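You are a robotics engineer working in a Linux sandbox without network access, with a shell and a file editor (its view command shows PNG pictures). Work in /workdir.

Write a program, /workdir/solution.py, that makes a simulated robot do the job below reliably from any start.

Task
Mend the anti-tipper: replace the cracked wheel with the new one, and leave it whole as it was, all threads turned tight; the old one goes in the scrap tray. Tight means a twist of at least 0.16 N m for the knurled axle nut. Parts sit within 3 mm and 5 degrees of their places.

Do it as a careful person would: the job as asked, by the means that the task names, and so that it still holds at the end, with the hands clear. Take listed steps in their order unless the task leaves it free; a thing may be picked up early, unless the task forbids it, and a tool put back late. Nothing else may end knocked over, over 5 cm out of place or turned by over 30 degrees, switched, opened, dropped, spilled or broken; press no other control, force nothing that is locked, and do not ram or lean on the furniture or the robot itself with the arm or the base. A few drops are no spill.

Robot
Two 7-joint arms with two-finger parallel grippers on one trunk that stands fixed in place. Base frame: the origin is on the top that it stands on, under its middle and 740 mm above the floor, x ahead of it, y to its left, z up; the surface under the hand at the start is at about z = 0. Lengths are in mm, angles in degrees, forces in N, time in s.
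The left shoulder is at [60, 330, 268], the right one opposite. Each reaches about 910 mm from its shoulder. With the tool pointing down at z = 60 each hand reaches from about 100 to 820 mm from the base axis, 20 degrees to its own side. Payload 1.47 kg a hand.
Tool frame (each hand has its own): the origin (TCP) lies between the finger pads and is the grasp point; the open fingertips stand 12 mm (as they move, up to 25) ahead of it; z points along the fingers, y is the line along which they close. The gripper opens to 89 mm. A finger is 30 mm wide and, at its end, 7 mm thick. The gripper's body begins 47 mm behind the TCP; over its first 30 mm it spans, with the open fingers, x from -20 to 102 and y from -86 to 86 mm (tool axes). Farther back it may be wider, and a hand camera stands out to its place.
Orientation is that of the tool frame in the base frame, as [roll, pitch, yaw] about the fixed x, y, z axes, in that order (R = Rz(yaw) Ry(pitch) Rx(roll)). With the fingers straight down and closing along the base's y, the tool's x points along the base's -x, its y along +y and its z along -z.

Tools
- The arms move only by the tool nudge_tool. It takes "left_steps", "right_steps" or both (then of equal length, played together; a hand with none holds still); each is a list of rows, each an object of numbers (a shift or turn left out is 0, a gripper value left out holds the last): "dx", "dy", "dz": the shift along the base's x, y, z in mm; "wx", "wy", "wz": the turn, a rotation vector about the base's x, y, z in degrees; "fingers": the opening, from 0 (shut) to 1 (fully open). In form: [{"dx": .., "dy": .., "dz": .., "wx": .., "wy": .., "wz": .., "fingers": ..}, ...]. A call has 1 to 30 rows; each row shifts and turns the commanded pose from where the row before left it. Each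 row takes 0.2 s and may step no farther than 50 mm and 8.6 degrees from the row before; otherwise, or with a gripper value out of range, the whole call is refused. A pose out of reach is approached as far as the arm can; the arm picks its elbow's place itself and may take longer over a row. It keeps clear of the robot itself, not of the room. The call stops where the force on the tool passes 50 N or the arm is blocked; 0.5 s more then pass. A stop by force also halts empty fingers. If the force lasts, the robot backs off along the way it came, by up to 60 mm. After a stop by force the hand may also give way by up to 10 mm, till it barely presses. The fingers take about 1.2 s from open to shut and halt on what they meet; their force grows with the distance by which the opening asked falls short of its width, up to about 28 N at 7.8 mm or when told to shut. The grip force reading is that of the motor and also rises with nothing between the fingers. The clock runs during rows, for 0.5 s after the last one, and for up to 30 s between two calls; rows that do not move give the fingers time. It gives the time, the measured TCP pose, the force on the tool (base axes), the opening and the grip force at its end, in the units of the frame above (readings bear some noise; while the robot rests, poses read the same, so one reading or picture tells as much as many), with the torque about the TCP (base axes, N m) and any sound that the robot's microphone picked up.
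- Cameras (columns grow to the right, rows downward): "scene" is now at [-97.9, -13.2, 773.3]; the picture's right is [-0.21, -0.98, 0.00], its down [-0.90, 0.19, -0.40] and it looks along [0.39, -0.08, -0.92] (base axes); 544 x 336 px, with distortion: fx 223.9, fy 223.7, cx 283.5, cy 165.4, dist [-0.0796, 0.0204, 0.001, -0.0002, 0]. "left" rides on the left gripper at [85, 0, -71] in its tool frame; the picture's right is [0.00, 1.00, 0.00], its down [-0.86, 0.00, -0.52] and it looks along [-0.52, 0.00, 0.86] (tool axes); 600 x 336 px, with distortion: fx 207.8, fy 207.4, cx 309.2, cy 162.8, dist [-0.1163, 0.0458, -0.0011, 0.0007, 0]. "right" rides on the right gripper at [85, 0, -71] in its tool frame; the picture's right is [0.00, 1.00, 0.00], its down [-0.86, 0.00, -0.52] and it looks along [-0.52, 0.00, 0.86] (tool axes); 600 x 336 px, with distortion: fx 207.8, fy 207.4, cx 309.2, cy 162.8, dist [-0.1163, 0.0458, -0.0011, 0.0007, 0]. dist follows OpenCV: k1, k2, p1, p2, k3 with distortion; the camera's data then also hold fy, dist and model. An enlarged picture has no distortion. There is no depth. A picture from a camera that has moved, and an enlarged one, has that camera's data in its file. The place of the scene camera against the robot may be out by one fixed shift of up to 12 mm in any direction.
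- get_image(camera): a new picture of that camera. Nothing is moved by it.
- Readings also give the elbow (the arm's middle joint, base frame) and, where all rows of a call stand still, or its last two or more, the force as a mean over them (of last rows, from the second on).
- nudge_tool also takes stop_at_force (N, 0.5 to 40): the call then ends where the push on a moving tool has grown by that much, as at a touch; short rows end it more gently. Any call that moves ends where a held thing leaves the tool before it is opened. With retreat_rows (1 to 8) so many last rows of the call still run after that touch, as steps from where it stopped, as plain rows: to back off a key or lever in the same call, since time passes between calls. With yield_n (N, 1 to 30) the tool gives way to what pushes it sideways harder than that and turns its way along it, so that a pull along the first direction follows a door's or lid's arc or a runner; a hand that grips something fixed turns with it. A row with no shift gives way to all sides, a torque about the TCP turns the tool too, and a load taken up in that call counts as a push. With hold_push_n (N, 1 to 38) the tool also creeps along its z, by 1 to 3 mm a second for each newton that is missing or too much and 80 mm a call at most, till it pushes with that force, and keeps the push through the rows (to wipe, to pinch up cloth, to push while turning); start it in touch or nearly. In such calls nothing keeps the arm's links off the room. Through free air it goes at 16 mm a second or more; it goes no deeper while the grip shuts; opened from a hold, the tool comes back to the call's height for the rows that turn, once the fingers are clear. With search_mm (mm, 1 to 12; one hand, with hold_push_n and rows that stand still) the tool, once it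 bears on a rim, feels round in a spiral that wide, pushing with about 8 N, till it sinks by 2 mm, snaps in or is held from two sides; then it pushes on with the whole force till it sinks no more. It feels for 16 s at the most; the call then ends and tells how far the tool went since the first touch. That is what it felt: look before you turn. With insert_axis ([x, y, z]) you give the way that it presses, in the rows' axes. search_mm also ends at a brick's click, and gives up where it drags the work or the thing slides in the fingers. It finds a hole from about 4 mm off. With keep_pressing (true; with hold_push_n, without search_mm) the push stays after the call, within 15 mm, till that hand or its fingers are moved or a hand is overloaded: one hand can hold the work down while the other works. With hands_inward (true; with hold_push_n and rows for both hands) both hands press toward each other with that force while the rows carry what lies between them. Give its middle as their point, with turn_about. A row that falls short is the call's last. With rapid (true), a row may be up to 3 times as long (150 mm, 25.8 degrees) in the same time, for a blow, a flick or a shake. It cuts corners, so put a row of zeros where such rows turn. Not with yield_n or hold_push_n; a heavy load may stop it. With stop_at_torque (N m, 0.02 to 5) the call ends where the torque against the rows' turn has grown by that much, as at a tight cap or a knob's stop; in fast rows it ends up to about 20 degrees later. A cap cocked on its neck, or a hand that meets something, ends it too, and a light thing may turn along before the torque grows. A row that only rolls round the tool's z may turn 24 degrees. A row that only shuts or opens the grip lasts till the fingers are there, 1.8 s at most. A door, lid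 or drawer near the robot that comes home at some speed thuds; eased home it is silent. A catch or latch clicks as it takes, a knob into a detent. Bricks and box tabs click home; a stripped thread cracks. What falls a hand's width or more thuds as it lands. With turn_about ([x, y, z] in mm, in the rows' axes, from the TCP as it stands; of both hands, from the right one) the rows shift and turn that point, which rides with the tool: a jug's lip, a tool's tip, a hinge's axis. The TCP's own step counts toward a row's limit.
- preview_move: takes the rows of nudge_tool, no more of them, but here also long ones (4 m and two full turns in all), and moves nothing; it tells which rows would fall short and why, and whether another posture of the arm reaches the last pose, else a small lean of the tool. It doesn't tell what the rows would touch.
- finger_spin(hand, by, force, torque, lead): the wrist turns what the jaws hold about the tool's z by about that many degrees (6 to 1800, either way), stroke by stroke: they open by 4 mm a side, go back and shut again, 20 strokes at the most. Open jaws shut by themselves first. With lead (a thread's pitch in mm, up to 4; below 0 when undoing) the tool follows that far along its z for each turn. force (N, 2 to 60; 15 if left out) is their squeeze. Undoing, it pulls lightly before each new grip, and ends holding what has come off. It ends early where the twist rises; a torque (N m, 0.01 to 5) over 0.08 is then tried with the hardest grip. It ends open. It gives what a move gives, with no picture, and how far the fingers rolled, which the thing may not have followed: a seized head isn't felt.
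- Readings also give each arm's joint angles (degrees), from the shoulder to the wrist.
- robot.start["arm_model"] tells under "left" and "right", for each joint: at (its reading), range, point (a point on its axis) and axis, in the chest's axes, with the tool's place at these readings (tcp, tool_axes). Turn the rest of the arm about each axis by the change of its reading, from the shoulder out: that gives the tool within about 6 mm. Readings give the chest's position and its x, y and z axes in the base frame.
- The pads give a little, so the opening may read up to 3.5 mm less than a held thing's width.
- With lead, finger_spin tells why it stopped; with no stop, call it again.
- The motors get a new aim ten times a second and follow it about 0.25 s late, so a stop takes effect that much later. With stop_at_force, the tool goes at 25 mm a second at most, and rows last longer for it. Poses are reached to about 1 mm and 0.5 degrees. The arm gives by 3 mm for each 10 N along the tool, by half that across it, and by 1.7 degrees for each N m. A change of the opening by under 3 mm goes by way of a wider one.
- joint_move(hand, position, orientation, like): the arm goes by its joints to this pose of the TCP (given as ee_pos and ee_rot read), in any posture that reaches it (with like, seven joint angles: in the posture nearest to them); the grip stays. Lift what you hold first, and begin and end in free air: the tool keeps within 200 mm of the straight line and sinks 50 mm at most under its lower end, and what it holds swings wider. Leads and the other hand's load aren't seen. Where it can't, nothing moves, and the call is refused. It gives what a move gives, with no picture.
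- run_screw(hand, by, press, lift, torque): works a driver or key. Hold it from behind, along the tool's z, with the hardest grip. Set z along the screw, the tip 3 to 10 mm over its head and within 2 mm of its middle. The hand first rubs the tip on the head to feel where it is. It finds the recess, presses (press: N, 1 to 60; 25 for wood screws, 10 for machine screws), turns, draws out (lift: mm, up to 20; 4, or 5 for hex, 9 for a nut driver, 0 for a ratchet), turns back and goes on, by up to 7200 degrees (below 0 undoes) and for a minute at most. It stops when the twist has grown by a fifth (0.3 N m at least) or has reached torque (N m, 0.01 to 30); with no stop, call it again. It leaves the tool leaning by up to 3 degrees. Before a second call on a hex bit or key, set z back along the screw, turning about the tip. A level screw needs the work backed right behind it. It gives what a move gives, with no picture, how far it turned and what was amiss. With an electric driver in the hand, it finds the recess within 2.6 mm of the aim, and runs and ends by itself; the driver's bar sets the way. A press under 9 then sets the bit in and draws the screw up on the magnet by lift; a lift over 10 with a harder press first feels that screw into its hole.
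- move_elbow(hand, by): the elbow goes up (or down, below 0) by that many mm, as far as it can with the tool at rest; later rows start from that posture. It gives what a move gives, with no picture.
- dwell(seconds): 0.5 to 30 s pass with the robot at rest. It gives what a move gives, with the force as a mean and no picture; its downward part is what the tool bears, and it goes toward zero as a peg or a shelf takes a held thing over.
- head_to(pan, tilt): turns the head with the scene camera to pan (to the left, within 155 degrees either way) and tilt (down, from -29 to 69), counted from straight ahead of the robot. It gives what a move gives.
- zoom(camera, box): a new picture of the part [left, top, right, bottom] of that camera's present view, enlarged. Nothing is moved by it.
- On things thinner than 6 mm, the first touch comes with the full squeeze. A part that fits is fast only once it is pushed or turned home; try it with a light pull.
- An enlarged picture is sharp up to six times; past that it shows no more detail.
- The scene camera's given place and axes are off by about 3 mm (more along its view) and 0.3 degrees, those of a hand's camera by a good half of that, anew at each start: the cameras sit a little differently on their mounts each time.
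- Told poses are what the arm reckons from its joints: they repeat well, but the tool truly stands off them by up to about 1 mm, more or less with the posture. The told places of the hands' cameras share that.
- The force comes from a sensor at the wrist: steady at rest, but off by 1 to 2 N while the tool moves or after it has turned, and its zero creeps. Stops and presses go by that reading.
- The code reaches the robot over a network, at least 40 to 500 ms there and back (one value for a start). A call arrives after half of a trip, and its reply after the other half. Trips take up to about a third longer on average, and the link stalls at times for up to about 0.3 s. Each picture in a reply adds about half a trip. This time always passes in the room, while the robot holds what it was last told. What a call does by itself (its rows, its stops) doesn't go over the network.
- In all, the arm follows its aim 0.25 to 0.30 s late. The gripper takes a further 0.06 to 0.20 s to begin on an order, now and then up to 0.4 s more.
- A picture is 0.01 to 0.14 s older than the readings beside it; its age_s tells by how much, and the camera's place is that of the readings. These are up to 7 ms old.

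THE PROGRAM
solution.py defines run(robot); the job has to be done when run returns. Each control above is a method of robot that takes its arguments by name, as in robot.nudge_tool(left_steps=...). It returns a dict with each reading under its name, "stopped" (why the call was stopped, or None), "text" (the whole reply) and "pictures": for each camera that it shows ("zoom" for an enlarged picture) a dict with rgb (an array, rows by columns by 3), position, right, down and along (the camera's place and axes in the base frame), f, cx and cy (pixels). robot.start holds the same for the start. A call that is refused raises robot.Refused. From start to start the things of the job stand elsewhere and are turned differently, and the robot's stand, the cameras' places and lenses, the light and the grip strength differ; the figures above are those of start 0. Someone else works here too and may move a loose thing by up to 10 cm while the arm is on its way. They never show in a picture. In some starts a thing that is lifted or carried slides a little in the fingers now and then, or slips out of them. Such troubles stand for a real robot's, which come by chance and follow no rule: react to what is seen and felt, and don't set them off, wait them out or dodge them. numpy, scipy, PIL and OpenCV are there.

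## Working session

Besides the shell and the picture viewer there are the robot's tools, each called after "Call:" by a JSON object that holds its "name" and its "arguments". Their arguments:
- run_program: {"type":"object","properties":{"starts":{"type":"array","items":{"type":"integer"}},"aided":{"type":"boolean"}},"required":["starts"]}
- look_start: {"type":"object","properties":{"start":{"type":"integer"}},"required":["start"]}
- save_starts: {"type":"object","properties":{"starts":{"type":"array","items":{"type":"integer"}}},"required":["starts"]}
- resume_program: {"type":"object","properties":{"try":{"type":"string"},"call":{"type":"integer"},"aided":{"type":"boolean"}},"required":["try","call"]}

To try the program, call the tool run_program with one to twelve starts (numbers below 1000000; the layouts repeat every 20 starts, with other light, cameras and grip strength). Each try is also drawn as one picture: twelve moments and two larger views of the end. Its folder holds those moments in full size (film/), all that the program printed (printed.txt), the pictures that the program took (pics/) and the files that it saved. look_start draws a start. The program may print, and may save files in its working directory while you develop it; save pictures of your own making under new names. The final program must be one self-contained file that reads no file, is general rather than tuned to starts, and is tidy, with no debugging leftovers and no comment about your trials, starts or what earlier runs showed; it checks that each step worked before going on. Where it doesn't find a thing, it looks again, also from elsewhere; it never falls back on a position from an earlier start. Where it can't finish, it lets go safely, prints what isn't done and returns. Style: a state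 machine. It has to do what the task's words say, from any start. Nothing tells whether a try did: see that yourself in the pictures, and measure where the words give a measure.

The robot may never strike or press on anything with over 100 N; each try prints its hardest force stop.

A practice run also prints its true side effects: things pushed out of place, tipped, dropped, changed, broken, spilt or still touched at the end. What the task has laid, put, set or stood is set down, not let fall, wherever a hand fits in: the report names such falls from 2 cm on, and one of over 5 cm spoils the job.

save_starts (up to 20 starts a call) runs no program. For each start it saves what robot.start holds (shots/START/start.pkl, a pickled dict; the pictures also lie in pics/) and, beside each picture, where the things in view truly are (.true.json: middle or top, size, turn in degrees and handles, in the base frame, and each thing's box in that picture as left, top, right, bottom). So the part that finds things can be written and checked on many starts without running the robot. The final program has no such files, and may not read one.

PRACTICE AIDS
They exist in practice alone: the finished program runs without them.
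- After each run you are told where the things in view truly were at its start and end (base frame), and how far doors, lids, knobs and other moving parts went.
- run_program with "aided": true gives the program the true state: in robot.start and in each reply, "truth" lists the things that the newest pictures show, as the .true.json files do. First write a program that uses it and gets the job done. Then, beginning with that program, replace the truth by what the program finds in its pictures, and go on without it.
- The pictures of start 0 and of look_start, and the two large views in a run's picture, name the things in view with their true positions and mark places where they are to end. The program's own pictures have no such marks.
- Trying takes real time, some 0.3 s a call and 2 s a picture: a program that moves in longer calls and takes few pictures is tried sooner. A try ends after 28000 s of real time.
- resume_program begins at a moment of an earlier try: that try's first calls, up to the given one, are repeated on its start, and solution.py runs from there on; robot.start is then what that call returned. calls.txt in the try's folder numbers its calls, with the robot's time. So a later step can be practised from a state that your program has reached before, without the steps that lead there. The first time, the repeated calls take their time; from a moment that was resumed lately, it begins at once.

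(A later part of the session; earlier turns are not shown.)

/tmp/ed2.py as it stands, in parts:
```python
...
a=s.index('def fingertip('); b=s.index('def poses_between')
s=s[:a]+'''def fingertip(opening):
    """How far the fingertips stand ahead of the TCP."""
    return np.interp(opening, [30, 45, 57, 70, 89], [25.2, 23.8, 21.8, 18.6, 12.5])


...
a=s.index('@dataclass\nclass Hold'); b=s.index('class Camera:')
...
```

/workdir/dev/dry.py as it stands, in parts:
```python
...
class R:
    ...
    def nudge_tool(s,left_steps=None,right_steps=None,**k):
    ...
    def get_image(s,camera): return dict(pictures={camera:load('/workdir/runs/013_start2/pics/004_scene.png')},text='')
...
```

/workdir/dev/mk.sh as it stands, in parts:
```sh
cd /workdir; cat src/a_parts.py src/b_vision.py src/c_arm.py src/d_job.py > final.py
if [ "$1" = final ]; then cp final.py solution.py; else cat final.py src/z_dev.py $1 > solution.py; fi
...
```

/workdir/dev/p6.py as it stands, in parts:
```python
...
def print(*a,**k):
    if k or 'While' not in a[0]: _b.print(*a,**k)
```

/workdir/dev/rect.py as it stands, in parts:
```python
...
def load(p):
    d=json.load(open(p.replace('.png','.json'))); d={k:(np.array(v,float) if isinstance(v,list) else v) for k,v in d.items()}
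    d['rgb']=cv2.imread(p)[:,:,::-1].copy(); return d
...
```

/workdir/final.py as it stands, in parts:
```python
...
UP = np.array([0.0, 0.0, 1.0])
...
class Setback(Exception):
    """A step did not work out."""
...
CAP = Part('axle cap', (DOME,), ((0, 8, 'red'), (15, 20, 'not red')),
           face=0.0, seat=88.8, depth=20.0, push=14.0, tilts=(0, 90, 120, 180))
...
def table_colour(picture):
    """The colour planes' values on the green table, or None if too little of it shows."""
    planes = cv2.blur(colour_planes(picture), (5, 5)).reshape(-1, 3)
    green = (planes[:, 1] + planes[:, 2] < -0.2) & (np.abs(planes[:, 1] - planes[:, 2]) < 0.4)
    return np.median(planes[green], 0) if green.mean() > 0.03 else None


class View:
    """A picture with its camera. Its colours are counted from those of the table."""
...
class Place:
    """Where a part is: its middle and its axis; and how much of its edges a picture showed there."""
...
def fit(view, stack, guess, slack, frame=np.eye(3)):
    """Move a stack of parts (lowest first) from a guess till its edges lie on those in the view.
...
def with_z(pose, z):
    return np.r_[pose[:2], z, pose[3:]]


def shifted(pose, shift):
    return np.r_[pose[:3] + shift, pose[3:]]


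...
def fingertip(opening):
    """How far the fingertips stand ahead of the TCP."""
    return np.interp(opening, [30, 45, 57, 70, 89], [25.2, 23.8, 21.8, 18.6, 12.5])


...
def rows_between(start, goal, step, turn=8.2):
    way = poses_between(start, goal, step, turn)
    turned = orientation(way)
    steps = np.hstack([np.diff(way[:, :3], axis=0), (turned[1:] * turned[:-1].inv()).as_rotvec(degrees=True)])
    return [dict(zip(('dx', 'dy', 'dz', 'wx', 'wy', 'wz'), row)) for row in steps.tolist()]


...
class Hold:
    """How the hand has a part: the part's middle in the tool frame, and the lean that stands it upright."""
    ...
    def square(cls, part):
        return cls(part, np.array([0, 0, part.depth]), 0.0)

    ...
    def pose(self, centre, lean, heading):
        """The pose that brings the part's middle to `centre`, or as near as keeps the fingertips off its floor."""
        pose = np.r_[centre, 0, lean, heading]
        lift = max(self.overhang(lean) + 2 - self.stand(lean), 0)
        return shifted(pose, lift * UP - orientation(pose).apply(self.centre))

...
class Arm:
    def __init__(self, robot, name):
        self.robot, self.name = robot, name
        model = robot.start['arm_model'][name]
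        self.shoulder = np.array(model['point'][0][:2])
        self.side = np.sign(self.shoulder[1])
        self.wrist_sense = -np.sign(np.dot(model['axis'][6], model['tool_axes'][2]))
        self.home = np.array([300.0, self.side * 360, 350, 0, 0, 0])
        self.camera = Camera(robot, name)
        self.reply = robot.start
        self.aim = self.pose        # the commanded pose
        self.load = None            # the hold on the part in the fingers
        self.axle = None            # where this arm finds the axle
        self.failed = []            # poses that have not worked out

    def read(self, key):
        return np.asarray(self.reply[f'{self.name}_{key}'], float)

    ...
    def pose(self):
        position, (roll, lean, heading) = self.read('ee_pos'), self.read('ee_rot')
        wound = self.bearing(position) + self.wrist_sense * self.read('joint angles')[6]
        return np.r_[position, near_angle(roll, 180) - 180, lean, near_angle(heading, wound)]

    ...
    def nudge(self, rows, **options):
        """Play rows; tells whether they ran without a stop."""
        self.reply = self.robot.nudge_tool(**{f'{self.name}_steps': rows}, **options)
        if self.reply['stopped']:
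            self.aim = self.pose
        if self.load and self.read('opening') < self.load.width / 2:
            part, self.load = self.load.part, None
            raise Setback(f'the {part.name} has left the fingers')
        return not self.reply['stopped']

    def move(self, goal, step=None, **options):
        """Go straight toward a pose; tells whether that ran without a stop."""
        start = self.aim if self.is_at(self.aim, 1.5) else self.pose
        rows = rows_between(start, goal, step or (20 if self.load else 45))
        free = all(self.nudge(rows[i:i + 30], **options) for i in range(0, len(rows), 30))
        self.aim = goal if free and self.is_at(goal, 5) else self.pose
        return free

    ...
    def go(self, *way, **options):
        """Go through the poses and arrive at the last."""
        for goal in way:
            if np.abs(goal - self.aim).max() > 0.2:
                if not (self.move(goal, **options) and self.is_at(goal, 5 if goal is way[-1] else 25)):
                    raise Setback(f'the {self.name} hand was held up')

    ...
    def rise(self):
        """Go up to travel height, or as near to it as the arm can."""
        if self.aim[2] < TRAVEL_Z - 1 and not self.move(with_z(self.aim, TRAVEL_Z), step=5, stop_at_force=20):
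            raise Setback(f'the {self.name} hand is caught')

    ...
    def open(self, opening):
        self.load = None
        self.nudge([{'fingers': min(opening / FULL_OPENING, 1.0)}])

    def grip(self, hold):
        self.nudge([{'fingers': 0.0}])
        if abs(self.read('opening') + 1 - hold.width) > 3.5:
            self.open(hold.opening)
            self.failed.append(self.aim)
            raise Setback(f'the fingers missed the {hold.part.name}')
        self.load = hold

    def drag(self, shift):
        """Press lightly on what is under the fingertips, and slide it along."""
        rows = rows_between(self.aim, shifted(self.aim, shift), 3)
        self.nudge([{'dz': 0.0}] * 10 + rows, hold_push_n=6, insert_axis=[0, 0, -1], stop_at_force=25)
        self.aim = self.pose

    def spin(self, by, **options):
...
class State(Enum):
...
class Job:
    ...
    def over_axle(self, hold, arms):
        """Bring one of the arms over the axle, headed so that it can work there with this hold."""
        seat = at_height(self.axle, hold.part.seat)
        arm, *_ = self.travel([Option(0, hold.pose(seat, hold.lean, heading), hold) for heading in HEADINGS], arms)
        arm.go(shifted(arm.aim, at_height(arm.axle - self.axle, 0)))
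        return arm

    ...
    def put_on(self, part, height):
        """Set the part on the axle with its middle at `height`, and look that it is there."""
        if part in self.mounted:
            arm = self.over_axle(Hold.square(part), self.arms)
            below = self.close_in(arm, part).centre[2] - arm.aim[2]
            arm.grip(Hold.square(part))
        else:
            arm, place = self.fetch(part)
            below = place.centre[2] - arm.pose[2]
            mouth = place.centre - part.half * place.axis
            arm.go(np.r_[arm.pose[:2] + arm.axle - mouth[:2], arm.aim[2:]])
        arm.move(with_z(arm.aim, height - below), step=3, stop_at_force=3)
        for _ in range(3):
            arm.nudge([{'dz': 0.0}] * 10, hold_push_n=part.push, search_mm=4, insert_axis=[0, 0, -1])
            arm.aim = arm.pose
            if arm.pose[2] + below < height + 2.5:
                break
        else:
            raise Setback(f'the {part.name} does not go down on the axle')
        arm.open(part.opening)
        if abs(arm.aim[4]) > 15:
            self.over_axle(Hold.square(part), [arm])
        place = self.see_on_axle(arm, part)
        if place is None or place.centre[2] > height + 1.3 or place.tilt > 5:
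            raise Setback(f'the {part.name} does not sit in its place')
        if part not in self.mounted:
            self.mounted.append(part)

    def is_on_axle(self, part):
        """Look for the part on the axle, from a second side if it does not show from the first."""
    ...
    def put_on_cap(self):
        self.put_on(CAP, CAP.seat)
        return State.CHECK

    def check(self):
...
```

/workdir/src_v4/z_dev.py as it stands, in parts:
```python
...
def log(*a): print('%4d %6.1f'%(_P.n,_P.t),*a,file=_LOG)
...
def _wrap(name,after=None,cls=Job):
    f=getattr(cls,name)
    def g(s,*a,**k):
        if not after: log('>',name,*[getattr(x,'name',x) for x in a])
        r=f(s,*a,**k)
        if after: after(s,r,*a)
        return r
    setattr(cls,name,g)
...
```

```bash
cd /workdir && for d in runs/048_start*; do echo $d; sed -n '/> put_on_cap/,$p' $d/log.txt | grep -E "search|on axle|held|stack" | cut -c1-420; done | head -90
```

```text
runs/048_start101
 268  830.9    held axle cap [198.9 -99.8 117.7] tilt 0.7 b 152 m 1.00 ERR [-1.1 -0.8 -2.3] true tilt 0
 271  839.7 nudge_tool right {'hold_push_n': 14.0, 'search_mm': 4} [199.1, -100.4, 108.3] [-179.3, -0.2, 0.2] op 18.0 ['the right tool went since the first touch: [-0.6, -0.7, -1.1]', 'heard: snap', 'stopped in row 10 (right hand): it sank and bears again, or is held from two sides; the commanded pose is now the measured one']
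 274  841.1    on axle axle cap [ 199.  -100.4   88. ] tilt 0.7 b 173 m 0.98 ERR [-1.  -0.4 -1. ] true tilt 0
 286  857.4    stack new wheel [ 200.  -100.5   55.3] tilt 0.6 b 32 m 0.88 ERR [ 0.  -0.5  0.3] true tilt 0
runs/048_start104
 286  761.4    held axle cap [149.5  49.6 118.2] tilt 1.6 b -113 m 0.95 ERR [-0.5 -0.4 -2.8] true tilt 0
 289  767.5 nudge_tool right {'hold_push_n': 14.0, 'search_mm': 4} [149.2, 49.3, 109.5] [180.0, -0.3, 44.8] op 18.0 ['the right tool went since the first touch: [0.2, -0.5, -0.9]', 'heard: snap', 'stopped in row 6 (right hand): it sank and bears again, or is held from two sides; the commanded pose is now the measured one']
 292  768.8    on axle axle cap [150.2  49.6  87.5] tilt 0.8 b -127 m 0.98 ERR [ 0.2 -0.4 -1.5] true tilt 0
 303  782.8    stack new wheel [150.1  50.9  55.7] tilt 1.5 b -5 m 0.86 ERR [0.1 0.9 0.7] true tilt 0
runs/048_start108
 266  775.9    held axle cap [248.6   1.2 118. ] tilt 1.1 b -159 m 0.96 ERR [-1.4  0.2 -2. ] true tilt 0
 269  782.4 nudge_tool left {'hold_push_n': 14.0, 'search_mm': 4} [249.1, 0.6, 108.7] [180.0, -0.2, -0.1] op 17.6 ['the left tool went since the first touch: [-0.7, 0.0, -1.0]', 'heard: snap', 'stopped in row 10 (left hand): it sank and bears again, or is held from two sides; the commanded pose is now the measured one']
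 272  783.6    on axle axle cap [249.2   0.8  88.1] tilt 0.8 b -174 m 1.00 ERR [-0.8  0.8 -0.9] true tilt 0
 283  796.8    stack new wheel [249.2   1.1  55.2] tilt 1.1 b -11 m 0.90 ERR [-0.8  1.1  0.2] true tilt 0
runs/048_start109
 289  788.2    held axle cap [199.5  48.6 118.3] tilt 1.0 b -165 m 0.85 ERR [-2.5 -0.4 -2.7] true tilt 0
 292  796.7 nudge_tool left {'hold_push_n': 14.0, 'search_mm': 4} [199.9, 50.5, 108.3] [179.7, -0.3, -0.1] op 17.7 ['the left tool went since the first touch: [-1.8, 1.5, -9.2]', 'heard: snap', 'stopped in row 10 (left hand): it sank and bears again, or is held from two sides; the commanded pose is now the measured one']
 295  798.0    on axle axle cap [199.1  49.6  88.5] tilt 0.9 b 179 m 0.99 ERR [-0.9 -0.4 -0.5] true tilt 0
 307  811.7    stack new wheel [199.   50.1  55.5] tilt 1.4 b -4 m 0.85 ERR [-1.   0.1  0.5] true tilt 0
runs/048_start110
 294  780.0    held axle cap [149.3 -98.9 117.9] tilt 1.1 b 152 m 0.97 ERR [-0.7  1.1 -3.1] true tilt 0
 297  786.1 nudge_tool right {'hold_push_n': 14.0, 'search_mm': 4} [149.8, -99.9, 109.0] [179.8, 0.3, -45.2] op 18.0 ['the right tool went since the first touch: [-0.4, -0.3, -0.8]', 'heard: snap', 'stopped in row 6 (right hand): it sank and bears again, or is held from two sides; the commanded pose is now the measured one']
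 300  787.4    on axle axle cap [150.  -99.6  87.6] tilt 1.0 b 112 m 0.95 ERR [ 0.   0.4 -1.4] true tilt 0
 312  803.3    stack new wheel [149.8 -98.   55.2] tilt 1.1 b 6 m 0.88 ERR [-0.2  2.   0.2] true tilt 0
runs/048_start111
 266  831.0    held axle cap [200.3  -1.2 116.9] tilt 1.3 b -114 m 1.00 ERR [-0.7 -1.2 -3.1] true tilt 0
 269  839.5 nudge_tool left {'hold_push_n': 14.0, 'search_mm': 4} [200.1, 0.1, 108.0] [-179.7, -0.1, 60.1] op 17.6 ['the left tool went since the first touch: [-0.6, -0.2, -0.9]', 'heard: snap', 'stopped in row 10 (left hand): it sank and bears again, or is held from two sides; the commanded pose is now the measured one']
 272  841.0    on axle axle cap [200.5  -0.3  87.2] tilt 0.8 b -127 m 0.99 ERR [ 0.5 -0.3 -1.8] true tilt 0
 283  856.7    stack new wheel [200.4   0.1  54.5] tilt 1.2 b 38 m 0.88 ERR [ 0.4  0.1 -0.5] true tilt 0
runs/048_start112
 271  837.4    held axle cap [199.6  51.6 118.6] tilt 1.2 b 169 m 0.94 ERR [-1.4  0.6 -2.4] true tilt 0
 274  844.7 nudge_tool left {'hold_push_n': 14.0, 'search_mm': 4} [199.9, 50.3, 108.6] [179.6, -0.1, 0.5] op 18.0 ['the left tool went since the first touch: [-1.3, 0.3, -7.1]', 'heard: snap', 'stopped in row 9 (left hand): it sank and bears again, or is held from two sides; the commanded pose is now the measured one']
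 277  846.0    on axle axle cap [199.7  50.6  87.7] tilt 0.8 b 180 m 0.99 ERR [-0.3  0.6 -1.3] true tilt 0
 289  861.0    stack new wheel [199.9  50.4  55.4] tilt 1.2 b 19 m 0.89 ERR [-0.1  0.4  0.4] true tilt 0
runs/048_start113
 275  844.7    held axle cap [ 249.4 -100.2  116.9] tilt 0.7 b 158 m 0.96 ERR [-1.6  0.8 -3.1] true tilt 0
 278  854.9 nudge_tool left {'hold_push_n': 14.0, 'search_mm': 4} [249.8, -100.1, 108.4] [-179.8, -1.0, -0.2] op 18.0 ['the left tool went since the first touch: [-2.0, 1.8, -8.6]', 'heard: snap', 'stopped in row 10 (left hand): it sank and bears again, or is held from two sides; the commanded pose is now the measured one']
 281  856.3    on axle axle cap [250.  -99.6  87.3] tilt 0.7 b 178 m 0.96 ERR [ 0.   0.4 -1.7] true tilt 0
 293  873.1    stack new wheel [ 250.  -100.3   55.2] tilt 1.4 b 28 m 0.93 ERR [ 0.  -0.3  0.2] true tilt 0
runs/048_start114
 272  856.7    held axle cap [150.5 -50.7 118. ] tilt 1.0 b 12 m 0.97 ERR [ 1.5  0.3 -3. ] true tilt 0
 275  864.7 nudge_tool right {'hold_push_n': 14.0, 'search_mm': 4} [149.9, -50.1, 109.2] [179.9, 0.0, -165.2] op 18.0 ['the right tool went since the first touch: [1.1, -0.1, -7.2]', 'heard: snap', 'stopped in row 10 (right hand): it sank and bears again, or is held from two sides; the commanded pose is now the measured one']
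 278  866.1    on axle axle cap [150.  -50.4  88. ] tilt 0.5 b 8 m 0.99 ERR [-0.  -0.4 -1. ] true tilt 0
 290  885.7    stack new wheel [150.2 -50.3  55.4] tilt 1.3 b 10 m 0.86 ERR [ 0.2 -0.3  0.4] true tilt 0
runs/048_start92
 289  852.1    held axle cap [198.3  49.9 117.7] tilt 0.8 b 162 m 0.99 ERR [-2.7 -0.1 -2.3] true tilt 0
 292  860.3 nudge_tool left {'hold_push_n': 14.0, 'search_mm': 4} [199.3, 50.4, 108.3] [179.9, 0.0, -0.2] op 17.6 ['the left tool went since the first touch: [-2.3, 0.4, -8.5]', 'heard: snap', 'stopped in row 10 (left hand): it sank and bears again, or is held from two sides; the commanded pose is now the measured one']
 295  861.6    on axle axle cap [198.6  50.5  88.2] tilt 0.7 b 171 m 0.98 ERR [-1.4  0.5 -0.8] true tilt 0
 307  875.8    stack new wheel [198.8  50.2  55.4] tilt 1.1 b 37 m 0.87 ERR [-1.2  0.2  0.4] true tilt 0
runs/048_start93
 274  785.5    held axle cap [ 249.  -100.4  117.6] tilt 0.8 b 176 m 0.98 ERR [-2.   0.6 -2.4] true tilt 0
 277  792.9 nudge_tool left {'hold_push_n': 14.0, 'search_mm': 4} [249.6, -99.4, 108.8] [180.0, -0.2, 0.0] op 18.0 ['the left tool went since the first touch: [-1.7, 1.0, -8.1]', 'heard: snap', 'stopped in row 10 (left hand): it sank and bears again, or is held from two sides; the commanded pose is now the measured one']
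 280  794.1    on axle axle cap [249.  -99.3  88.3] tilt 0.8 b 177 m 0.97 ERR [-1.   0.7 -0.7] true tilt 0
 292  808.2    stack new wheel [250.1 -99.8  55.3] tilt 1.5 b 14 m 0.92 ERR [0.1 0.2 0.3] true tilt 0
runs/048_start95
 296  893.5    held axle cap [ 149.4 -101.6  118.2] tilt 0.9 b -136 m 0.96 ERR [-0.6 -1.6 -2.8] true tilt 0
 299  901.4 nudge_tool left {'hold_push_n': 14.0, 'search_mm': 4} [149.8, -100.2, 109.9] [-179.9, 0.0, 0.1] op 18.0 ['the left tool went since the first touch: [-0.6, 0.2, -0.9]', 'heard: snap', 'stopped in row 8 (left hand): it sank and bears again, or is held from two sides; the commanded pose is now the measured one']
 302  902.9    on axle axle cap [ 150.4 -101.3   88.3] tilt 0.8 b -173 m 0.97 ERR [ 0.4 -1.3 -0.7] true tilt 0
 314  922.1    stack new wheel [ 150.3 -101.4   55.5] tilt 0.9 b 26 m 0.89 ERR [ 0.3 -1.4  0.5] true tilt 0
```

```bash
cd /workdir && python3 -c "
from PIL import Image
ims=[Image.open(p).convert('RGB') for p in ['runs/049_start126/pics/304_zoom.png','runs/049_start126/pics/311_zoom.png','runs/049_start126/pics/323_zoom.png','runs/049_start128/pics/307_zoom.png','runs/049_start128/pics/314_zoom.png','runs/049_start128/pics/326_zoom.png']]
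print([i.size for i in ims])
w,h=ims[0].size
M=Image.new('RGB',(w*3,h*2))
for k,i in enumerate(ims): M.paste(i.resize((w,h)),(k%3*w,k//3*h))
M.save('/tmp/m.png')
"
```

```text
[(600, 332), (600, 332), (600, 332), (600, 332), (600, 332), (600, 332)]
```

View /tmp/m.png

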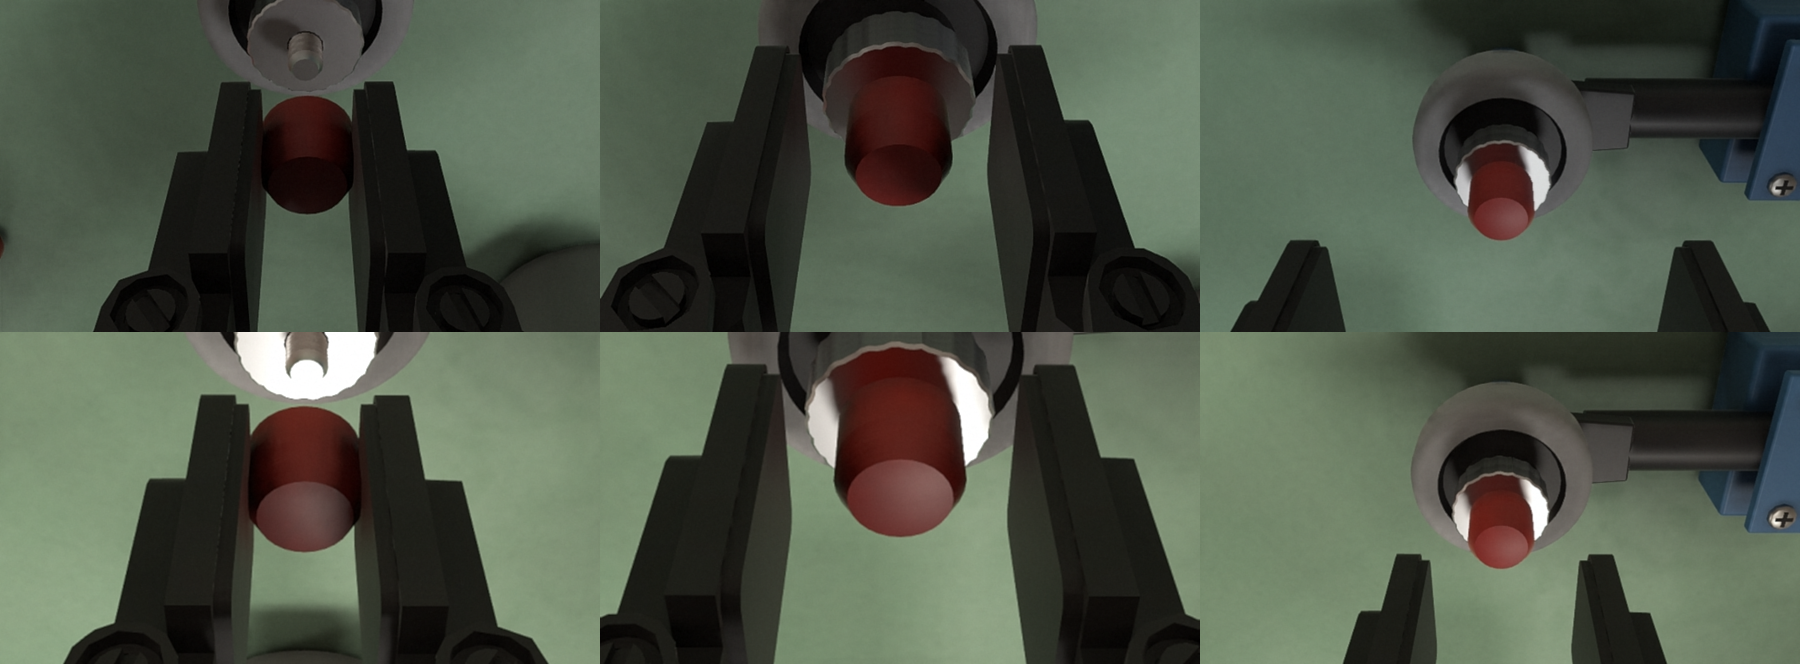

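```bash
cd /workdir && cp solution.py dev/final_049.py && cat > solution.py <<'EOF'
def run(robot):
    s=robot.start
    print(s['text'][:1800])
    print({k:v for k,v in s.items() if k not in ('text','pictures','arm_model','truth')})
    r=robot.get_image(camera='left')
    print([(t['name'],t.get('centre'),t.get('tilt')) for t in r.get('truth',[]) if 'cap' in t['name']])
    for push in (14,14,20):
        r=robot.nudge_tool(left_steps=[{'dz':0.0}]*10,hold_push_n=push,insert_axis=[0,0,-1])
        print(push,r['left_ee_pos'],r['left_ft_force'],[l for l in r['text'].split('\n') if not l.startswith(('left_','right_','chest','head','time'))])
        r=robot.get_image(camera='left')
        print([(t['name'],t.get('centre'),t.get('tilt')) for t in r.get('truth',[]) if 'cap' in t['name']])
EOF
```

```text
(no output)
```

Call:
{"name": "resume_program", "arguments": {"try": "runs/049_start126", "call": 278, "aided": true}}

```text
start 126: the program ran to its end; ended at 817 s after 7 calls; force stops 0; side effects: aw nut is still touched; aw cap is still touched; picture: runs/050_start126/film.png
truly, at the start (base frame, mm): new wheel middle [158.0, 3.0, 11.0], turned -43.0 degrees; knurled axle nut middle [250.0, -50.0, 74.0], turned -90.0 degrees; axle cap middle [250.0, -50.0, 89.0], turned -90.0 degrees; cracked wheel middle [250.0, -50.0, 55.0], turned -90.0 degrees; scrap tray top [276.0, 232.0, 4.0], turned -78.0 degrees; wheel leaflet middle [482.0, -70.0, 133.0], turned -88.0 degrees; scrap tray middle [276.0, 232.0, 15.0], turned -78.0 degrees; angle bracket middle [435.0, 270.0, 30.0], turned -65.0 degrees; safety goggles middle [540.0, 280.0, 37.0], turned -96.0 degrees
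truly, at the end (base frame, mm): new wheel middle [250.0, -50.0, 55.0], turned -119.0 degrees; knurled axle nut middle [250.0, -50.0, 74.0], turned -20.0 degrees; axle cap middle [250.0, -50.0, 89.0], turned -142.0 degrees; cracked wheel middle [277.0, 233.0, 15.0], turned -90.0 degrees; scrap tray top [277.0, 233.0, 4.0], turned -78.0 degrees; wheel leaflet middle [482.0, -70.0, 133.0], turned -88.0 degrees; scrap tray middle [277.0, 233.0, 15.0], turned -78.0 degrees; marker pen middle [435.0, -440.0, 9.0], turned -82.0 degrees; angle bracket middle [435.0, 270.0, 30.0], turned -65.0 degrees; masking tape middle [540.0, -390.0, 13.0], turned -90.0 degrees; nail brush middle [430.0, -590.0, 17.0], turned -100.0 degrees; safety goggles middle [540.0, 280.0, 37.0], turned -96.0 degrees
9, 269.1, 559.1]
right_ee_pos: [299.6, -359.5, 350.0]
right_ee_rot: [-179.9, 0.1, 0.0]
right_ft_force: [0.2, -0.1, 0.0]
right_mean force: [0.25, -0.06, -0.07]
right_wrist_torque: [-0.01, 0.03, 0.0]
right_opening: 72.5
right_gripper_force: 0.1
right_joint angles: [-4.7, -45.9, -1.4, 134.2, -1.0, 91.8, -5.7]
right_elbow: [-113.0, -317.0, 510.0]
left joints allow a turn about the tool's z of: [180.0, -200.0]
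the left tool went since the first touch: [-1.3, 1.3, -10.1]
chest position: [-0.1, 0.1, 267.9]
chest axes: [[1.0, 0.0, 0.0], [0.0, 1.0, 0.0], [0.0, 0.0, 1.0]]
head pan, tilt: [-0.1, 67.1]
heard: snap
stopped in row 10 (left hand): it sank and bears again, or is held from two sides; the commanded pose is now the measured one
{'stopped': 'stopped in row 10 (left hand): it sank and bears again, or is held from two sides; the commanded pose is now the measured one', 'time': 808.0, 'left_ee_pos': [250.7, -50.4, 107.6], 'left_ee_rot': [180.0, 0.0, -54.0], 'left_ft_force': [-0.8, -1.0, 0.3], 'left_mean force': [-1.42, 1.67, 7.32], 'left_wrist_torque': [-0.07, 0.01, 0.02], 'left_opening': 17.6, 'left_gripper_force': 22.9, 'left_joint angles': [-79.7, -2.9, 143.0, 136.0, 2.5, 41.8, 7.5], 'left_elbow': [80.9, 269.1, 559.1], 'right_ee_pos': [299.6, -359.5, 350.0], 'right_ee_rot': [-179.9, 0.1, 0.0], 'right_ft_force': [0.2, -0.1, 0.0], 'right_mean force': [0.25, -0.06, -0.07], 'right_wrist_torque': [-0.01, 0.03, 0.0], 'right_opening': 72.5, 'right_gripper_force': 0.1, 'right_joint angles': [-4.7, -45.9, -1.4, 134.2, -1.0, 91.8, -5.7], 'right_elbow': [-113.0, -317.0, 510.0], "left joints allow a turn about the tool's z of": [180.0, -200.0], 'the left tool went since the first touch': [-1.3, 1.3, -10.1], 'chest position': [-0.1, 0.1, 267.9], 'chest axes': [[1.0, 0.0, 0.0], [0.0, 1.0, 0.0], [0.0, 0.0, 1.0]], 'head pan, tilt': [-0.1, 67.1], 'heard': 'snap', 'stopped in row 10 (left hand)': 'it sank and bears again, or is held from two sides; the commanded pose is now the measured one'}
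[('axle cap', [250.0, -50.0, 89.0], 2)]
14 [251.1, -51.3, 105.8] [-3.3, 4.7, 13.5] ["left joints allow a turn about the tool's z of: [180.0, -170.0]"]
[('axle cap', [250.0, -50.0, 89.0], 1)]
14 [251.1, -51.3, 105.8] [-3.3, 4.7, 13.9] ["left joints allow a turn about the tool's z of: [180.0, -170.0]"]
[('axle cap', [250.0, -50.0, 89.0], 1)]
20 [251.1, -51.3, 105.8] [-4.4, 7.0, 18.6] ["left joints allow a turn about the tool's z of: [180.0, -170.0]"]
[('axle cap', [250.0, -50.0, 89.0], 1)]
```

```bash
cd /workdir && cat > solution.py <<'EOF'
def run(robot):
    s=robot.start
    print(s['time'],s['left_ee_pos'],s['left_opening'])
    r=robot.get_image(camera='scene')
    print([(t['name'],t.get('centre'),t.get('tilt'),t.get('yaw')) for t in r.get('truth',[]) if 'axle' in t['name']])
EOF
python3 - <<'EOF'
import json
for n in ('303_left','304_zoom','310_left','311_zoom','322_right'):
    d=json.load(open(f'/workdir/runs/049_start126/pics/{n}.json')); print(n,d)
EOF
ls runs/050_start126/pics; cat runs/050_start126/pics/*left.json | head -50; tail -12 runs/050_start126/calls.txt
```

```text
303_left {'position': [310.3, -110.8, 211.3], 'right': [-0.7047, -0.7095, 0.0029], 'down': [-0.6064, 0.6045, 0.5167], 'along': [-0.3684, 0.3624, -0.8561], 'f': 207.8, 'cx': 309.2, 'cy': 162.8, 'fy': 207.4, 'dist': [-0.1163, 0.0458, -0.0011, 0.0007, 0], 'model': 'radial', 'age_s': 0.094}
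304_zoom {'position': [310.4, -110.8, 211.4], 'right': [-0.7047, -0.7095, 0.0029], 'down': [-0.6064, 0.6045, 0.5167], 'along': [-0.3683, 0.3624, -0.8561], 'f': 652.3, 'cx': 307.7, 'cy': 24.8, 'age_s': 0.124}
310_left {'position': [312.2, -110.9, 178.9], 'right': [-0.7036, -0.7105, 0.0109], 'down': [-0.6041, 0.6062, 0.5171], 'along': [-0.374, 0.3573, -0.8558], 'f': 207.8, 'cx': 309.2, 'cy': 162.8, 'fy': 207.4, 'dist': [-0.1163, 0.0458, -0.0011, 0.0007, 0], 'model': 'radial', 'age_s': 0.096}
311_zoom {'position': [312.2, -110.9, 178.9], 'right': [-0.7037, -0.7105, 0.0109], 'down': [-0.6041, 0.6063, 0.5171], 'along': [-0.374, 0.3573, -0.8558], 'f': 707.6, 'cx': 299.3, 'cy': -18.1, 'age_s': 0.116}
322_right {'position': [334.4, -49.6, 210.8], 'right': [0.0028, -1.0, 0.0004], 'down': [-0.8566, -0.0022, 0.516], 'along': [-0.516, -0.0018, -0.8566], 'f': 207.8, 'cx': 309.2, 'cy': 162.8, 'fy': 207.4, 'dist': [-0.1163, 0.0458, -0.0011, 0.0007, 0], 'model': 'radial', 'age_s': 0.096}
312_left.json
312_left.png
314_left.json
314_left.png
316_left.json
316_left.png
318_left.json
318_left.png
{"position": [300.2, -120.2, 178.6], "right": [-0.81, -0.5865, -0.0007], "down": [-0.5027, 0.6938, 0.5157], "along": [-0.302, 0.4182, -0.8567], "f": 207.8, "cx": 309.2, "cy": 162.8, "fy": 207.4, "dist": [-0.1163, 0.0458, -0.0011, 0.0007, 0], "model": "radial", "age_s": 0.121}{"position": [300.9, -120.8, 176.8], "right": [-0.8098, -0.5868, 0.0004], "down": [-0.5026, 0.6939, 0.5157], "along": [-0.3029, 0.4173, -0.8568], "f": 207.8, "cx": 309.2, "cy": 162.8, "fy": 207.4, "dist": [-0.1163, 0.0458, -0.0011, 0.0007, 0], "model": "radial", "age_s": 0.118}{"position": [300.9, -120.8, 176.8], "right": [-0.8098, -0.5868, 0.0006], "down": [-0.5025, 0.6939, 0.5157], "along": [-0.303, 0.4173, -0.8567], "f": 207.8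, "cx": 309.2, "cy": 162.8, "fy": 207.4, "dist": [-0.1163, 0.0458, -0.0011, 0.0007, 0], "model": "radial", "age_s": 0.114}{"position": [300.9, -120.9, 176.7], "right": [-0.8099, -0.5866, 0.0004], "down": [-0.5022, 0.6938, 0.5162], "along": [-0.3031, 0.4178, -0.8564], "f": 207.8, "cx": 309.2, "cy": 162.8, "fy": 207.4, "dist": [-0.1163, 0.0458, -0.0011, 0.0007, 0], "model": "radial", "age_s": 0.1}274 800.5 s get_image
275 800.8 s zoom
276 802.1 s nudge_tool
277 804.8 s nudge_tool
278 808.0 s nudge_tool
279 808.1 s get_image
280 810.9 s nudge_tool
281 811.0 s get_image
282 813.8 s nudge_tool
283 813.9 s get_image
284 816.7 s nudge_tool
285 816.8 s get_image
```

Call:
{"name": "resume_program", "arguments": {"try": "runs/049_start126", "call": 296, "aided": true}}

```text
start 126: the program ran to its end; ended at 827 s after 1 calls; force stops 0; side effects: none; picture: runs/051_start126/film.png
truly, at the start (base frame, mm): new wheel middle [158.0, 3.0, 11.0], turned -43.0 degrees; knurled axle nut middle [250.0, -50.0, 74.0], turned -90.0 degrees; axle cap middle [250.0, -50.0, 89.0], turned -90.0 degrees; cracked wheel middle [250.0, -50.0, 55.0], turned -90.0 degrees; scrap tray top [276.0, 232.0, 4.0], turned -78.0 degrees; wheel leaflet middle [482.0, -70.0, 133.0], turned -88.0 degrees; scrap tray middle [276.0, 232.0, 15.0], turned -78.0 degrees; angle bracket middle [435.0, 270.0, 30.0], turned -65.0 degrees; safety goggles middle [540.0, 280.0, 37.0], turned -96.0 degrees
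truly, at the end (base frame, mm): new wheel middle [250.0, -50.0, 55.0], turned -119.0 degrees; knurled axle nut middle [250.0, -50.0, 74.0], turned -20.0 degrees; axle cap middle [250.0, -50.0, 89.0], turned -141.0 degrees; cracked wheel middle [277.0, 233.0, 15.0], turned -90.0 degrees; scrap tray top [277.0, 233.0, 4.0], turned -78.0 degrees; sanding block middle [430.0, 420.0, 15.0], turned -78.0 degrees; scrap tray middle [277.0, 233.0, 15.0], turned -78.0 degrees; angle bracket middle [435.0, 270.0, 30.0], turned -65.0 degrees; marker pen middle [435.0, -440.0, 9.0], turned -82.0 degrees; glue bottle middle [530.0, 450.0, 88.0], turned -80.0 degrees; safety goggles middle [540.0, 280.0, 37.0], turned -96.0 degrees; masking tape middle [540.0, -390.0, 13.0], turned -90.0 degrees; nail brush middle [430.0, -590.0, 17.0], turned -100.0 degrees; wheel leaflet middle [482.0, -70.0, 133.0], turned -88.0 degrees
827.0 [298.7, 361.0, 348.3] 32.5
[('knurled axle nut', [250.0, -50.0, 74.0], 0, -20.0), ('axle cap', [250.0, -50.0, 89.0], 0, -141.0)]
```

```bash
cd /workdir && cat > /tmp/m126.py <<'EOF'
import sys, json, numpy as np
sys.path.insert(0,'/workdir/dev')
from final_049 import *
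from PIL import Image
np.set_printoptions(precision=1,suppress=True)
def load(p):
    d=json.load(open(p+'.json')); d['rgb']=np.array(Image.open(p+'.png').convert('RGB')); return d
for run,pairs,xy in (('126',(('303_left','304_zoom',118),('310_left','311_zoom',89),('322_right','323_zoom',89)),(250,-50)),('128',(('306_right','307_zoom',118),('313_right','314_zoom',89),('325_right','326_zoom',89)),(250,0))):
    for w,z,h in pairs:
        b=f'/workdir/runs/049_start{run}/pics/'
        v=View(load(b+z),table_colour(load(b+w)),np.zeros(3))
        p=fit(v,[CAP],Place(np.r_[xy,h].astype(float),UP),(4,4,6,2,2,.1))
        print(run,z,p.centre,'match %.2f'%p.match,'below camera %.1f'%(v.position[2]-p.centre[2]))
EOF
python3 /tmp/m126.py
grep -h -o "heard: [a-z ,;]*" runs/04[68]_start*/log.txt | sort | uniq -c
cat final.py > solution.py; cat >> solution.py <<'EOF'

def run(robot):
    arm=Arm(robot,'left')
    def tell(tag):
        t=robot.get_image(camera='left').get('truth',[])
        print(tag,arm.pose.round(1),arm.read('ft_force'),arm.reply.get('heard'),[(x.get('centre'),x.get('tilt')) for x in t if 'cap' in x['name']])
    tell('start')
    arm.nudge([{'dz':0.0}]*10,hold_push_n=3,search_mm=4,insert_axis=[0,0,-1]) if False else None
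    arm.move(with_z(arm.aim,112),step=1,stop_at_force=2); tell('lowered')
    arm.open(CAP.opening); tell('open')
    arm.rise(); arm.open(0); tell('shut')
    arm.move(with_z(arm.aim,115),step=3,stop_at_force=3); tell('touch')
    for p in (14,14):
        arm.nudge([{'dz':0.0}]*10,hold_push_n=p,insert_axis=[0,0,-1]); tell('press')
    arm.aim=arm.pose; arm.rise(); tell('up')
    arm.move(with_z(arm.aim,115),step=3,stop_at_force=3); tell('touch')
    arm.rise(); arm.open(CAP.opening); arm.go(with_z(arm.aim,109),step=3); arm.grip(Hold.square(CAP)); tell('gripped')
    for i in range(12):
        arm.nudge([{'dz':0.5}]); tell('pull')
EOF
```

```text
126 304_zoom [250.2 -51.1 119.2] match 0.99 below camera 92.2
126 311_zoom [250.1 -50.4  89.2] match 0.97 below camera 89.7
126 323_zoom [246.4 -49.5  88.5] match 0.97 below camera 122.3
128 307_zoom [246.7  -0.5 116.9] match 0.99 below camera 93.2
128 314_zoom [246.7  -1.   86. ] match 0.94 below camera 93.0
128 326_zoom [245.6  -1.1  85.2] match 0.94 below camera 126.0
     24 heard: pop
     24 heard: snap
```

Call:
{"name": "resume_program", "arguments": {"try": "runs/049_start128", "call": 1, "aided": true}}

```text
start 128: the program crashed; ended at 78 s after 29 calls; force stops 0; side effects: none; picture: runs/052_start128/film.png
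truly, at the start (base frame, mm): new wheel middle [180.0, -31.0, 11.0], turned -61.0 degrees; knurled axle nut middle [250.0, 0.0, 74.0], turned -90.0 degrees; axle cap middle [250.0, 0.0, 89.0], turned -90.0 degrees; cracked wheel middle [250.0, 0.0, 55.0], turned -90.0 degrees; scrap tray top [272.0, 276.0, 4.0], turned -79.0 degrees; safety goggles middle [540.0, 330.0, 37.0], turned -96.0 degrees; angle bracket middle [435.0, 320.0, 30.0], turned -65.0 degrees; wheel leaflet middle [583.0, -51.0, 133.0], turned -94.0 degrees; scrap tray middle [272.0, 276.0, 15.0], turned -79.0 degrees; box of wood screws middle [665.0, 320.0, 26.0], turned -85.0 degrees; sanding block middle [430.0, 470.0, 15.0], turned -78.0 degrees; glue bottle middle [530.0, 500.0, 88.0], turned -80.0 degrees; masking tape middle [540.0, -340.0, 13.0], turned -90.0 degrees; marker pen middle [435.0, -390.0, 9.0], turned -82.0 degrees
truly, at the end (base frame, mm): new wheel middle [180.0, -31.0, 11.0], turned -61.0 degrees; knurled axle nut middle [250.0, 0.0, 74.0], turned -90.0 degrees; axle cap middle [250.0, 0.0, 89.0], turned -90.0 degrees; cracked wheel middle [250.0, 0.0, 55.0], turned -90.0 degrees; scrap tray top [272.0, 276.0, 4.0], turned -79.0 degrees; angle bracket middle [435.0, 320.0, 30.0], turned -65.0 degrees; safety goggles middle [540.0, 330.0, 37.0], turned -96.0 degrees; scrap tray middle [272.0, 276.0, 15.0], turned -79.0 degrees; wheel leaflet middle [583.0, -51.0, 133.0], turned -94.0 degrees; box of wood screws middle [665.0, 320.0, 26.0], turned -85.0 degrees; sanding block middle [430.0, 470.0, 15.0], turned -78.0 degrees; glue bottle middle [530.0, 500.0, 88.0], turned -80.0 degrees; duct tape middle [650.0, 480.0, 24.0], turned -90.0 degrees; masking tape middle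 [540.0, -340.0, 13.0], turned -90.0 degrees; marker pen middle [435.0, -390.0, 9.0], turned -82.0 degrees
start [ 4.311e+02  1.696e+02  3.030e+02 -1.000e-01  1.000e-01 -1.802e+02] [ 0.   0.  -0.1] None [([250.0, 0.0, 89.0], 0)]
lowered [ 4.309e+02  1.698e+02  1.124e+02 -1.000e-01  1.000e-01 -1.802e+02] [ 0.  -0.1  0.2] None [([250.0, 0.0, 89.0], 0)]
open [ 4.311e+02  1.697e+02  1.120e+02 -1.000e-01  1.000e-01 -1.802e+02] [ 0.2 -0.1 -0.1] None [([250.0, 0.0, 89.0], 0)]
shut [ 4.309e+02  1.692e+02  1.401e+02  0.000e+00  1.000e-01 -1.802e+02] [ 0.1 -0.1  0.1] None [([250.0, 0.0, 89.0], 0)]
touch [ 4.307e+02  1.699e+02  1.148e+02 -1.000e-01  1.000e-01 -1.802e+02] [0.  0.2 0.2] None [([250.0, 0.0, 89.0], 0)]
press [ 4.312e+02  1.694e+02  5.690e+01 -1.000e-01  1.000e-01 -1.802e+02] [0.  0.1 0.2] None [([250.0, 0.0, 89.0], 0)]
press [ 4.309e+02  1.705e+02  2.390e+01 -2.000e-01  0.000e+00 -1.801e+02] [-5.5  4.2 13. ] None [([250.0, 0.0, 89.0], 0)]
up [ 4.311e+02  1.696e+02  1.357e+02  0.000e+00  1.000e-01 -1.802e+02] [0.  0.3 0.1] None [([250.0, 0.0, 89.0], 0)]
touch [ 4.310e+02  1.706e+02  1.141e+02 -1.000e-01  0.000e+00 -1.802e+02] [ 0.2 -0.1  0.3] None [([250.0, 0.0, 89.0], 0)]
Traceback (most recent call last):
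  File "solution.py", line 1437, in run
    arm.rise(); arm.open(CAP.opening); arm.go(with_z(arm.aim,109),step=3); arm.grip(Hold.square(CAP)); tell('gripped')
                                                                           ~~~~~~~~^^^^^^^^^^^^^^^^^^
  File "solution.py", line 819, in grip
    raise Setback(f'the fingers missed the {hold.part.name}')
<run_path>.Setback: the fingers missed the axle cap
```

Call:
{"name": "resume_program", "arguments": {"try": "runs/049_start126", "call": 276, "aided": true}}

```text
start 126: the program ran to its end; ended at 846 s after 47 calls; force stops 0; side effects: aw cap is still touched; picture: runs/053_start126/film.png
truly, at the start (base frame, mm): new wheel middle [158.0, 3.0, 11.0], turned -43.0 degrees; knurled axle nut middle [250.0, -50.0, 74.0], turned -90.0 degrees; axle cap middle [250.0, -50.0, 89.0], turned -90.0 degrees; cracked wheel middle [250.0, -50.0, 55.0], turned -90.0 degrees; scrap tray top [276.0, 232.0, 4.0], turned -78.0 degrees; wheel leaflet middle [482.0, -70.0, 133.0], turned -88.0 degrees; scrap tray middle [276.0, 232.0, 15.0], turned -78.0 degrees; angle bracket middle [435.0, 270.0, 30.0], turned -65.0 degrees; safety goggles middle [540.0, 280.0, 37.0], turned -96.0 degrees
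truly, at the end (base frame, mm): new wheel middle [250.0, -50.0, 55.0], turned -119.0 degrees; knurled axle nut middle [250.0, -50.0, 74.0], turned -20.0 degrees; axle cap middle [251.0, -50.0, 95.0], turned 175.0 degrees; cracked wheel middle [277.0, 233.0, 15.0], turned -90.0 degrees; scrap tray top [277.0, 233.0, 4.0], turned -78.0 degrees; wheel leaflet middle [482.0, -70.0, 133.0], turned -88.0 degrees; scrap tray middle [277.0, 233.0, 15.0], turned -78.0 degrees; marker pen middle [435.0, -440.0, 9.0], turned -82.0 degrees; angle bracket middle [435.0, 270.0, 30.0], turned -65.0 degrees; masking tape middle [540.0, -390.0, 13.0], turned -90.0 degrees; nail brush middle [430.0, -590.0, 17.0], turned -100.0 degrees; safety goggles middle [540.0, 280.0, 37.0], turned -96.0 degrees
start [ 2.522e+02 -5.100e+01  1.408e+02  5.000e-01 -2.000e-01 -5.420e+01] [ 0.1  0.  -0.1] None [([252.0, -51.0, 120.0], 0)]
lowered [ 2.516e+02 -5.140e+01  1.189e+02  5.000e-01 -2.000e-01 -5.420e+01] [0. 0. 1.] None [([252.0, -51.0, 98.0], 0)]
open [ 2.516e+02 -5.140e+01  1.189e+02  5.000e-01 -2.000e-01 -5.430e+01] [-0.1 -0.1  0. ] None [([250.0, -50.0, 91.0], 0)]
shut [ 2.516e+02 -5.060e+01  1.401e+02  4.000e-01 -2.000e-01 -5.420e+01] [ 0.  -0.1 -0.2] None [([250.0, -50.0, 91.0], 0)]
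touch [ 2.521e+02 -5.120e+01  1.225e+02  5.000e-01 -2.000e-01 -5.430e+01] [-0.2  0.2  0.9] None [([250.0, -50.0, 91.0], 0)]
press [252.4 -52.3 121.2   0.4  -0.3 -54.3] [-1.   4.1 13.1] snap [([250.0, -50.0, 89.0], 0)]
press [252.3 -52.7 121.2   0.3  -0.4 -54.3] [-0.5  2.2 12.5] None [([250.0, -50.0, 89.0], 0)]
up [ 2.521e+02 -5.140e+01  1.336e+02  6.000e-01 -1.000e-01 -5.430e+01] [ 0.  -0.1 -0.2] None [([250.0, -50.0, 89.0], 0)]
touch [252.1 -50.5 121.6   0.6   0.  -54.3] [-0.3  0.2  0.6] None [([250.0, -50.0, 89.0], 0)]
gripped [251.3 -51.5 108.9   0.5   0.  -54.3] [-2.3 -1.8 -0.1] None [([250.0, -50.0, 89.0], 0)]
pull [ 2.513e+02 -5.140e+01  1.089e+02  4.000e-01 -1.000e-01 -5.430e+01] [-2.  -4.5 -0.3] None [([250.0, -50.0, 89.0], 0)]
pull [ 2.512e+02 -5.140e+01  1.089e+02  4.000e-01 -1.000e-01 -5.430e+01] [-2.2 -4.1 -0.3] None [([250.0, -50.0, 89.0], 0)]
pull [251.2 -51.4 108.9   0.5   0.  -54.3] [-1.8 -3.3 -1.9] None [([250.0, -50.0, 89.0], 0)]
pull [ 2.512e+02 -5.140e+01  1.090e+02  5.000e-01  1.000e-01 -5.430e+01] [-2.2 -2.9 -1.4] None [([250.0, -50.0, 89.0], 0)]
pull [251.5 -51.2 111.7   0.5   0.  -54.3] [-2.  -0.3 -0.3] pop [([251.0, -50.0, 92.0], 0)]
pull [251.5 -51.3 111.7   0.5   0.  -54.3] [-2.3  0.  -0.4] None [([251.0, -50.0, 92.0], 0)]
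pull [251.6 -51.3 112.6   0.6   0.  -54.2] [-1.   0.1 -0.6] None [([251.0, -50.0, 93.0], 0)]
pull [251.5 -51.3 112.6   0.6   0.  -54.3] [-0.8  0.1 -0.4] None [([251.0, -50.0, 93.0], 0)]
pull [251.6 -51.5 113.7   0.6   0.  -54.3] [-0.3  0.  -0.4] None [([251.0, -50.0, 94.0], 0)]
pull [251.7 -51.5 113.6   0.6   0.  -54.3] [-0.3 -0.3 -0.3] None [([251.0, -50.0, 94.0], 0)]
pull [ 2.518e+02 -5.120e+01  1.145e+02  6.000e-01 -1.000e-01 -5.430e+01] [-0.3 -0.1 -0.4] None [([251.0, -50.0, 95.0], 0)]
pull [251.8 -51.2 114.5   0.6   0.  -54.3] [-0.4 -0.2 -0.4] None [([251.0, -50.0, 95.0], 0)]
```

```bash
cd /workdir && rm -rf src_v5 && cp -r src src_v5 && python3 - <<'EOF'
def sub(path, old, new):
    s=open(path).read(); assert s.count(old)==1,(path,old,s.count(old)); open(path,'w').write(s.replace(old,new))
sub('src/c_arm.py',"""        self.failed = []            # poses that have not worked out
""","""        self.failed = []            # poses that have not worked out
        self.sound = ''             # the last one heard during its moves
""")
sub('src/c_arm.py',"""        self.reply = self.robot.nudge_tool(**{f'{self.name}_steps': rows}, **options)
""","""        self.reply = self.robot.nudge_tool(**{f'{self.name}_steps': rows}, **options)
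        self.sound = self.reply.get('heard') or self.sound
""")
sub('src/c_arm.py','''    def drag(self, shift):
        """Press lightly on what is under the fingertips, and slide it along."""
        rows = rows_between(self.aim, shifted(self.aim, shift), 3)
        self.nudge([{'dz': 0.0}] * 10 + rows, hold_push_n=6, insert_axis=[0, 0, -1], stop_at_force=25)
        self.aim = self.pose
''','''    def press(self, force, rows=(), **options):
        """Push straight down for two seconds, and on through the rows."""
        self.nudge([{'dz': 0.0}] * 10 + list(rows), hold_push_n=force, insert_axis=[0, 0, -1], **options)
        self.aim = self.pose

    def drag(self, shift):
        """Press lightly on what is under the fingertips, and slide it along."""
        self.press(6, rows_between(self.aim, shifted(self.aim, shift), 3), stop_at_force=25)
''')
sub('src/d_job.py',"""            arm.nudge([{'dz': 0.0}] * 10, hold_push_n=part.push, search_mm=4, insert_axis=[0, 0, -1])
            arm.aim = arm.pose
""","""            arm.press(part.push, search_mm=4)
""")
sub('src/d_job.py','''        """Set the part on the axle with its middle at `height`, and look that it is there."""''',
'''        """Set the part on the axle with its middle at `height`, and look that it is there; returns the arm."""''')
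sub('src/d_job.py',"""        if part not in self.mounted:
            self.mounted.append(part)
""","""        if part not in self.mounted:
            self.mounted.append(part)
        return arm
""")
sub('src/d_job.py',"""        self.put_on(CAP, CAP.seat)
        return State.CHECK
""",'''        """The cap may slide in the fingers as it is put on, so the shut fingertips then press it home."""
        arm = self.over_axle(Hold.square(CAP), [self.put_on(CAP, CAP.seat)])
        top = CAP.seat + CAP.half + fingertip(0)
        arm.open(0)
        arm.move(with_z(arm.aim, top - 3), step=3, stop_at_force=3)
        arm.press(CAP.push)
        miss = abs(arm.pose[2] - top)
        arm.rise()
        arm.open(CAP.opening)
        if miss > (2.5 if 'snap' in arm.sound else 1):
            raise Setback('the cap does not snap home')
        return State.CHECK
''')
EOF
cat >> src/z_dev.py <<'EOF'
_wrap('press',lambda s,r,*a: log('   press',s.name,a[0],s.pose,s.read('ft_force'),'sound',s.sound),Arm)
EOF
sh dev/mk.sh && awk 'length>120' final.py | wc -l && timeout 400 python3 dev/dry.py 2>&1 | tail -15
```

```text
1435 final.py
0
While trying to put on the cap: the cap does not snap home.
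While trying to put on the cap: the cap does not snap home.
While trying to put on the cap: the cap does not snap home.
While trying to put on the cap: the cap does not snap home.
While trying to put on the cap: the cap does not snap home.
While trying to put on the cap: the cap does not snap home.
While trying to put on the cap: the cap does not snap home.
While trying to put on the cap: the cap does not snap home.
While trying to put on the cap: the cap does not snap home.
While trying to put on the cap: the cap does not snap home.
Not done: put on the cap; check the finished work
Wed Dec 23 23:35:36 2026    /tmp/prof

         14023986 function calls (14012361 primitive calls) in 66.778 seconds
```

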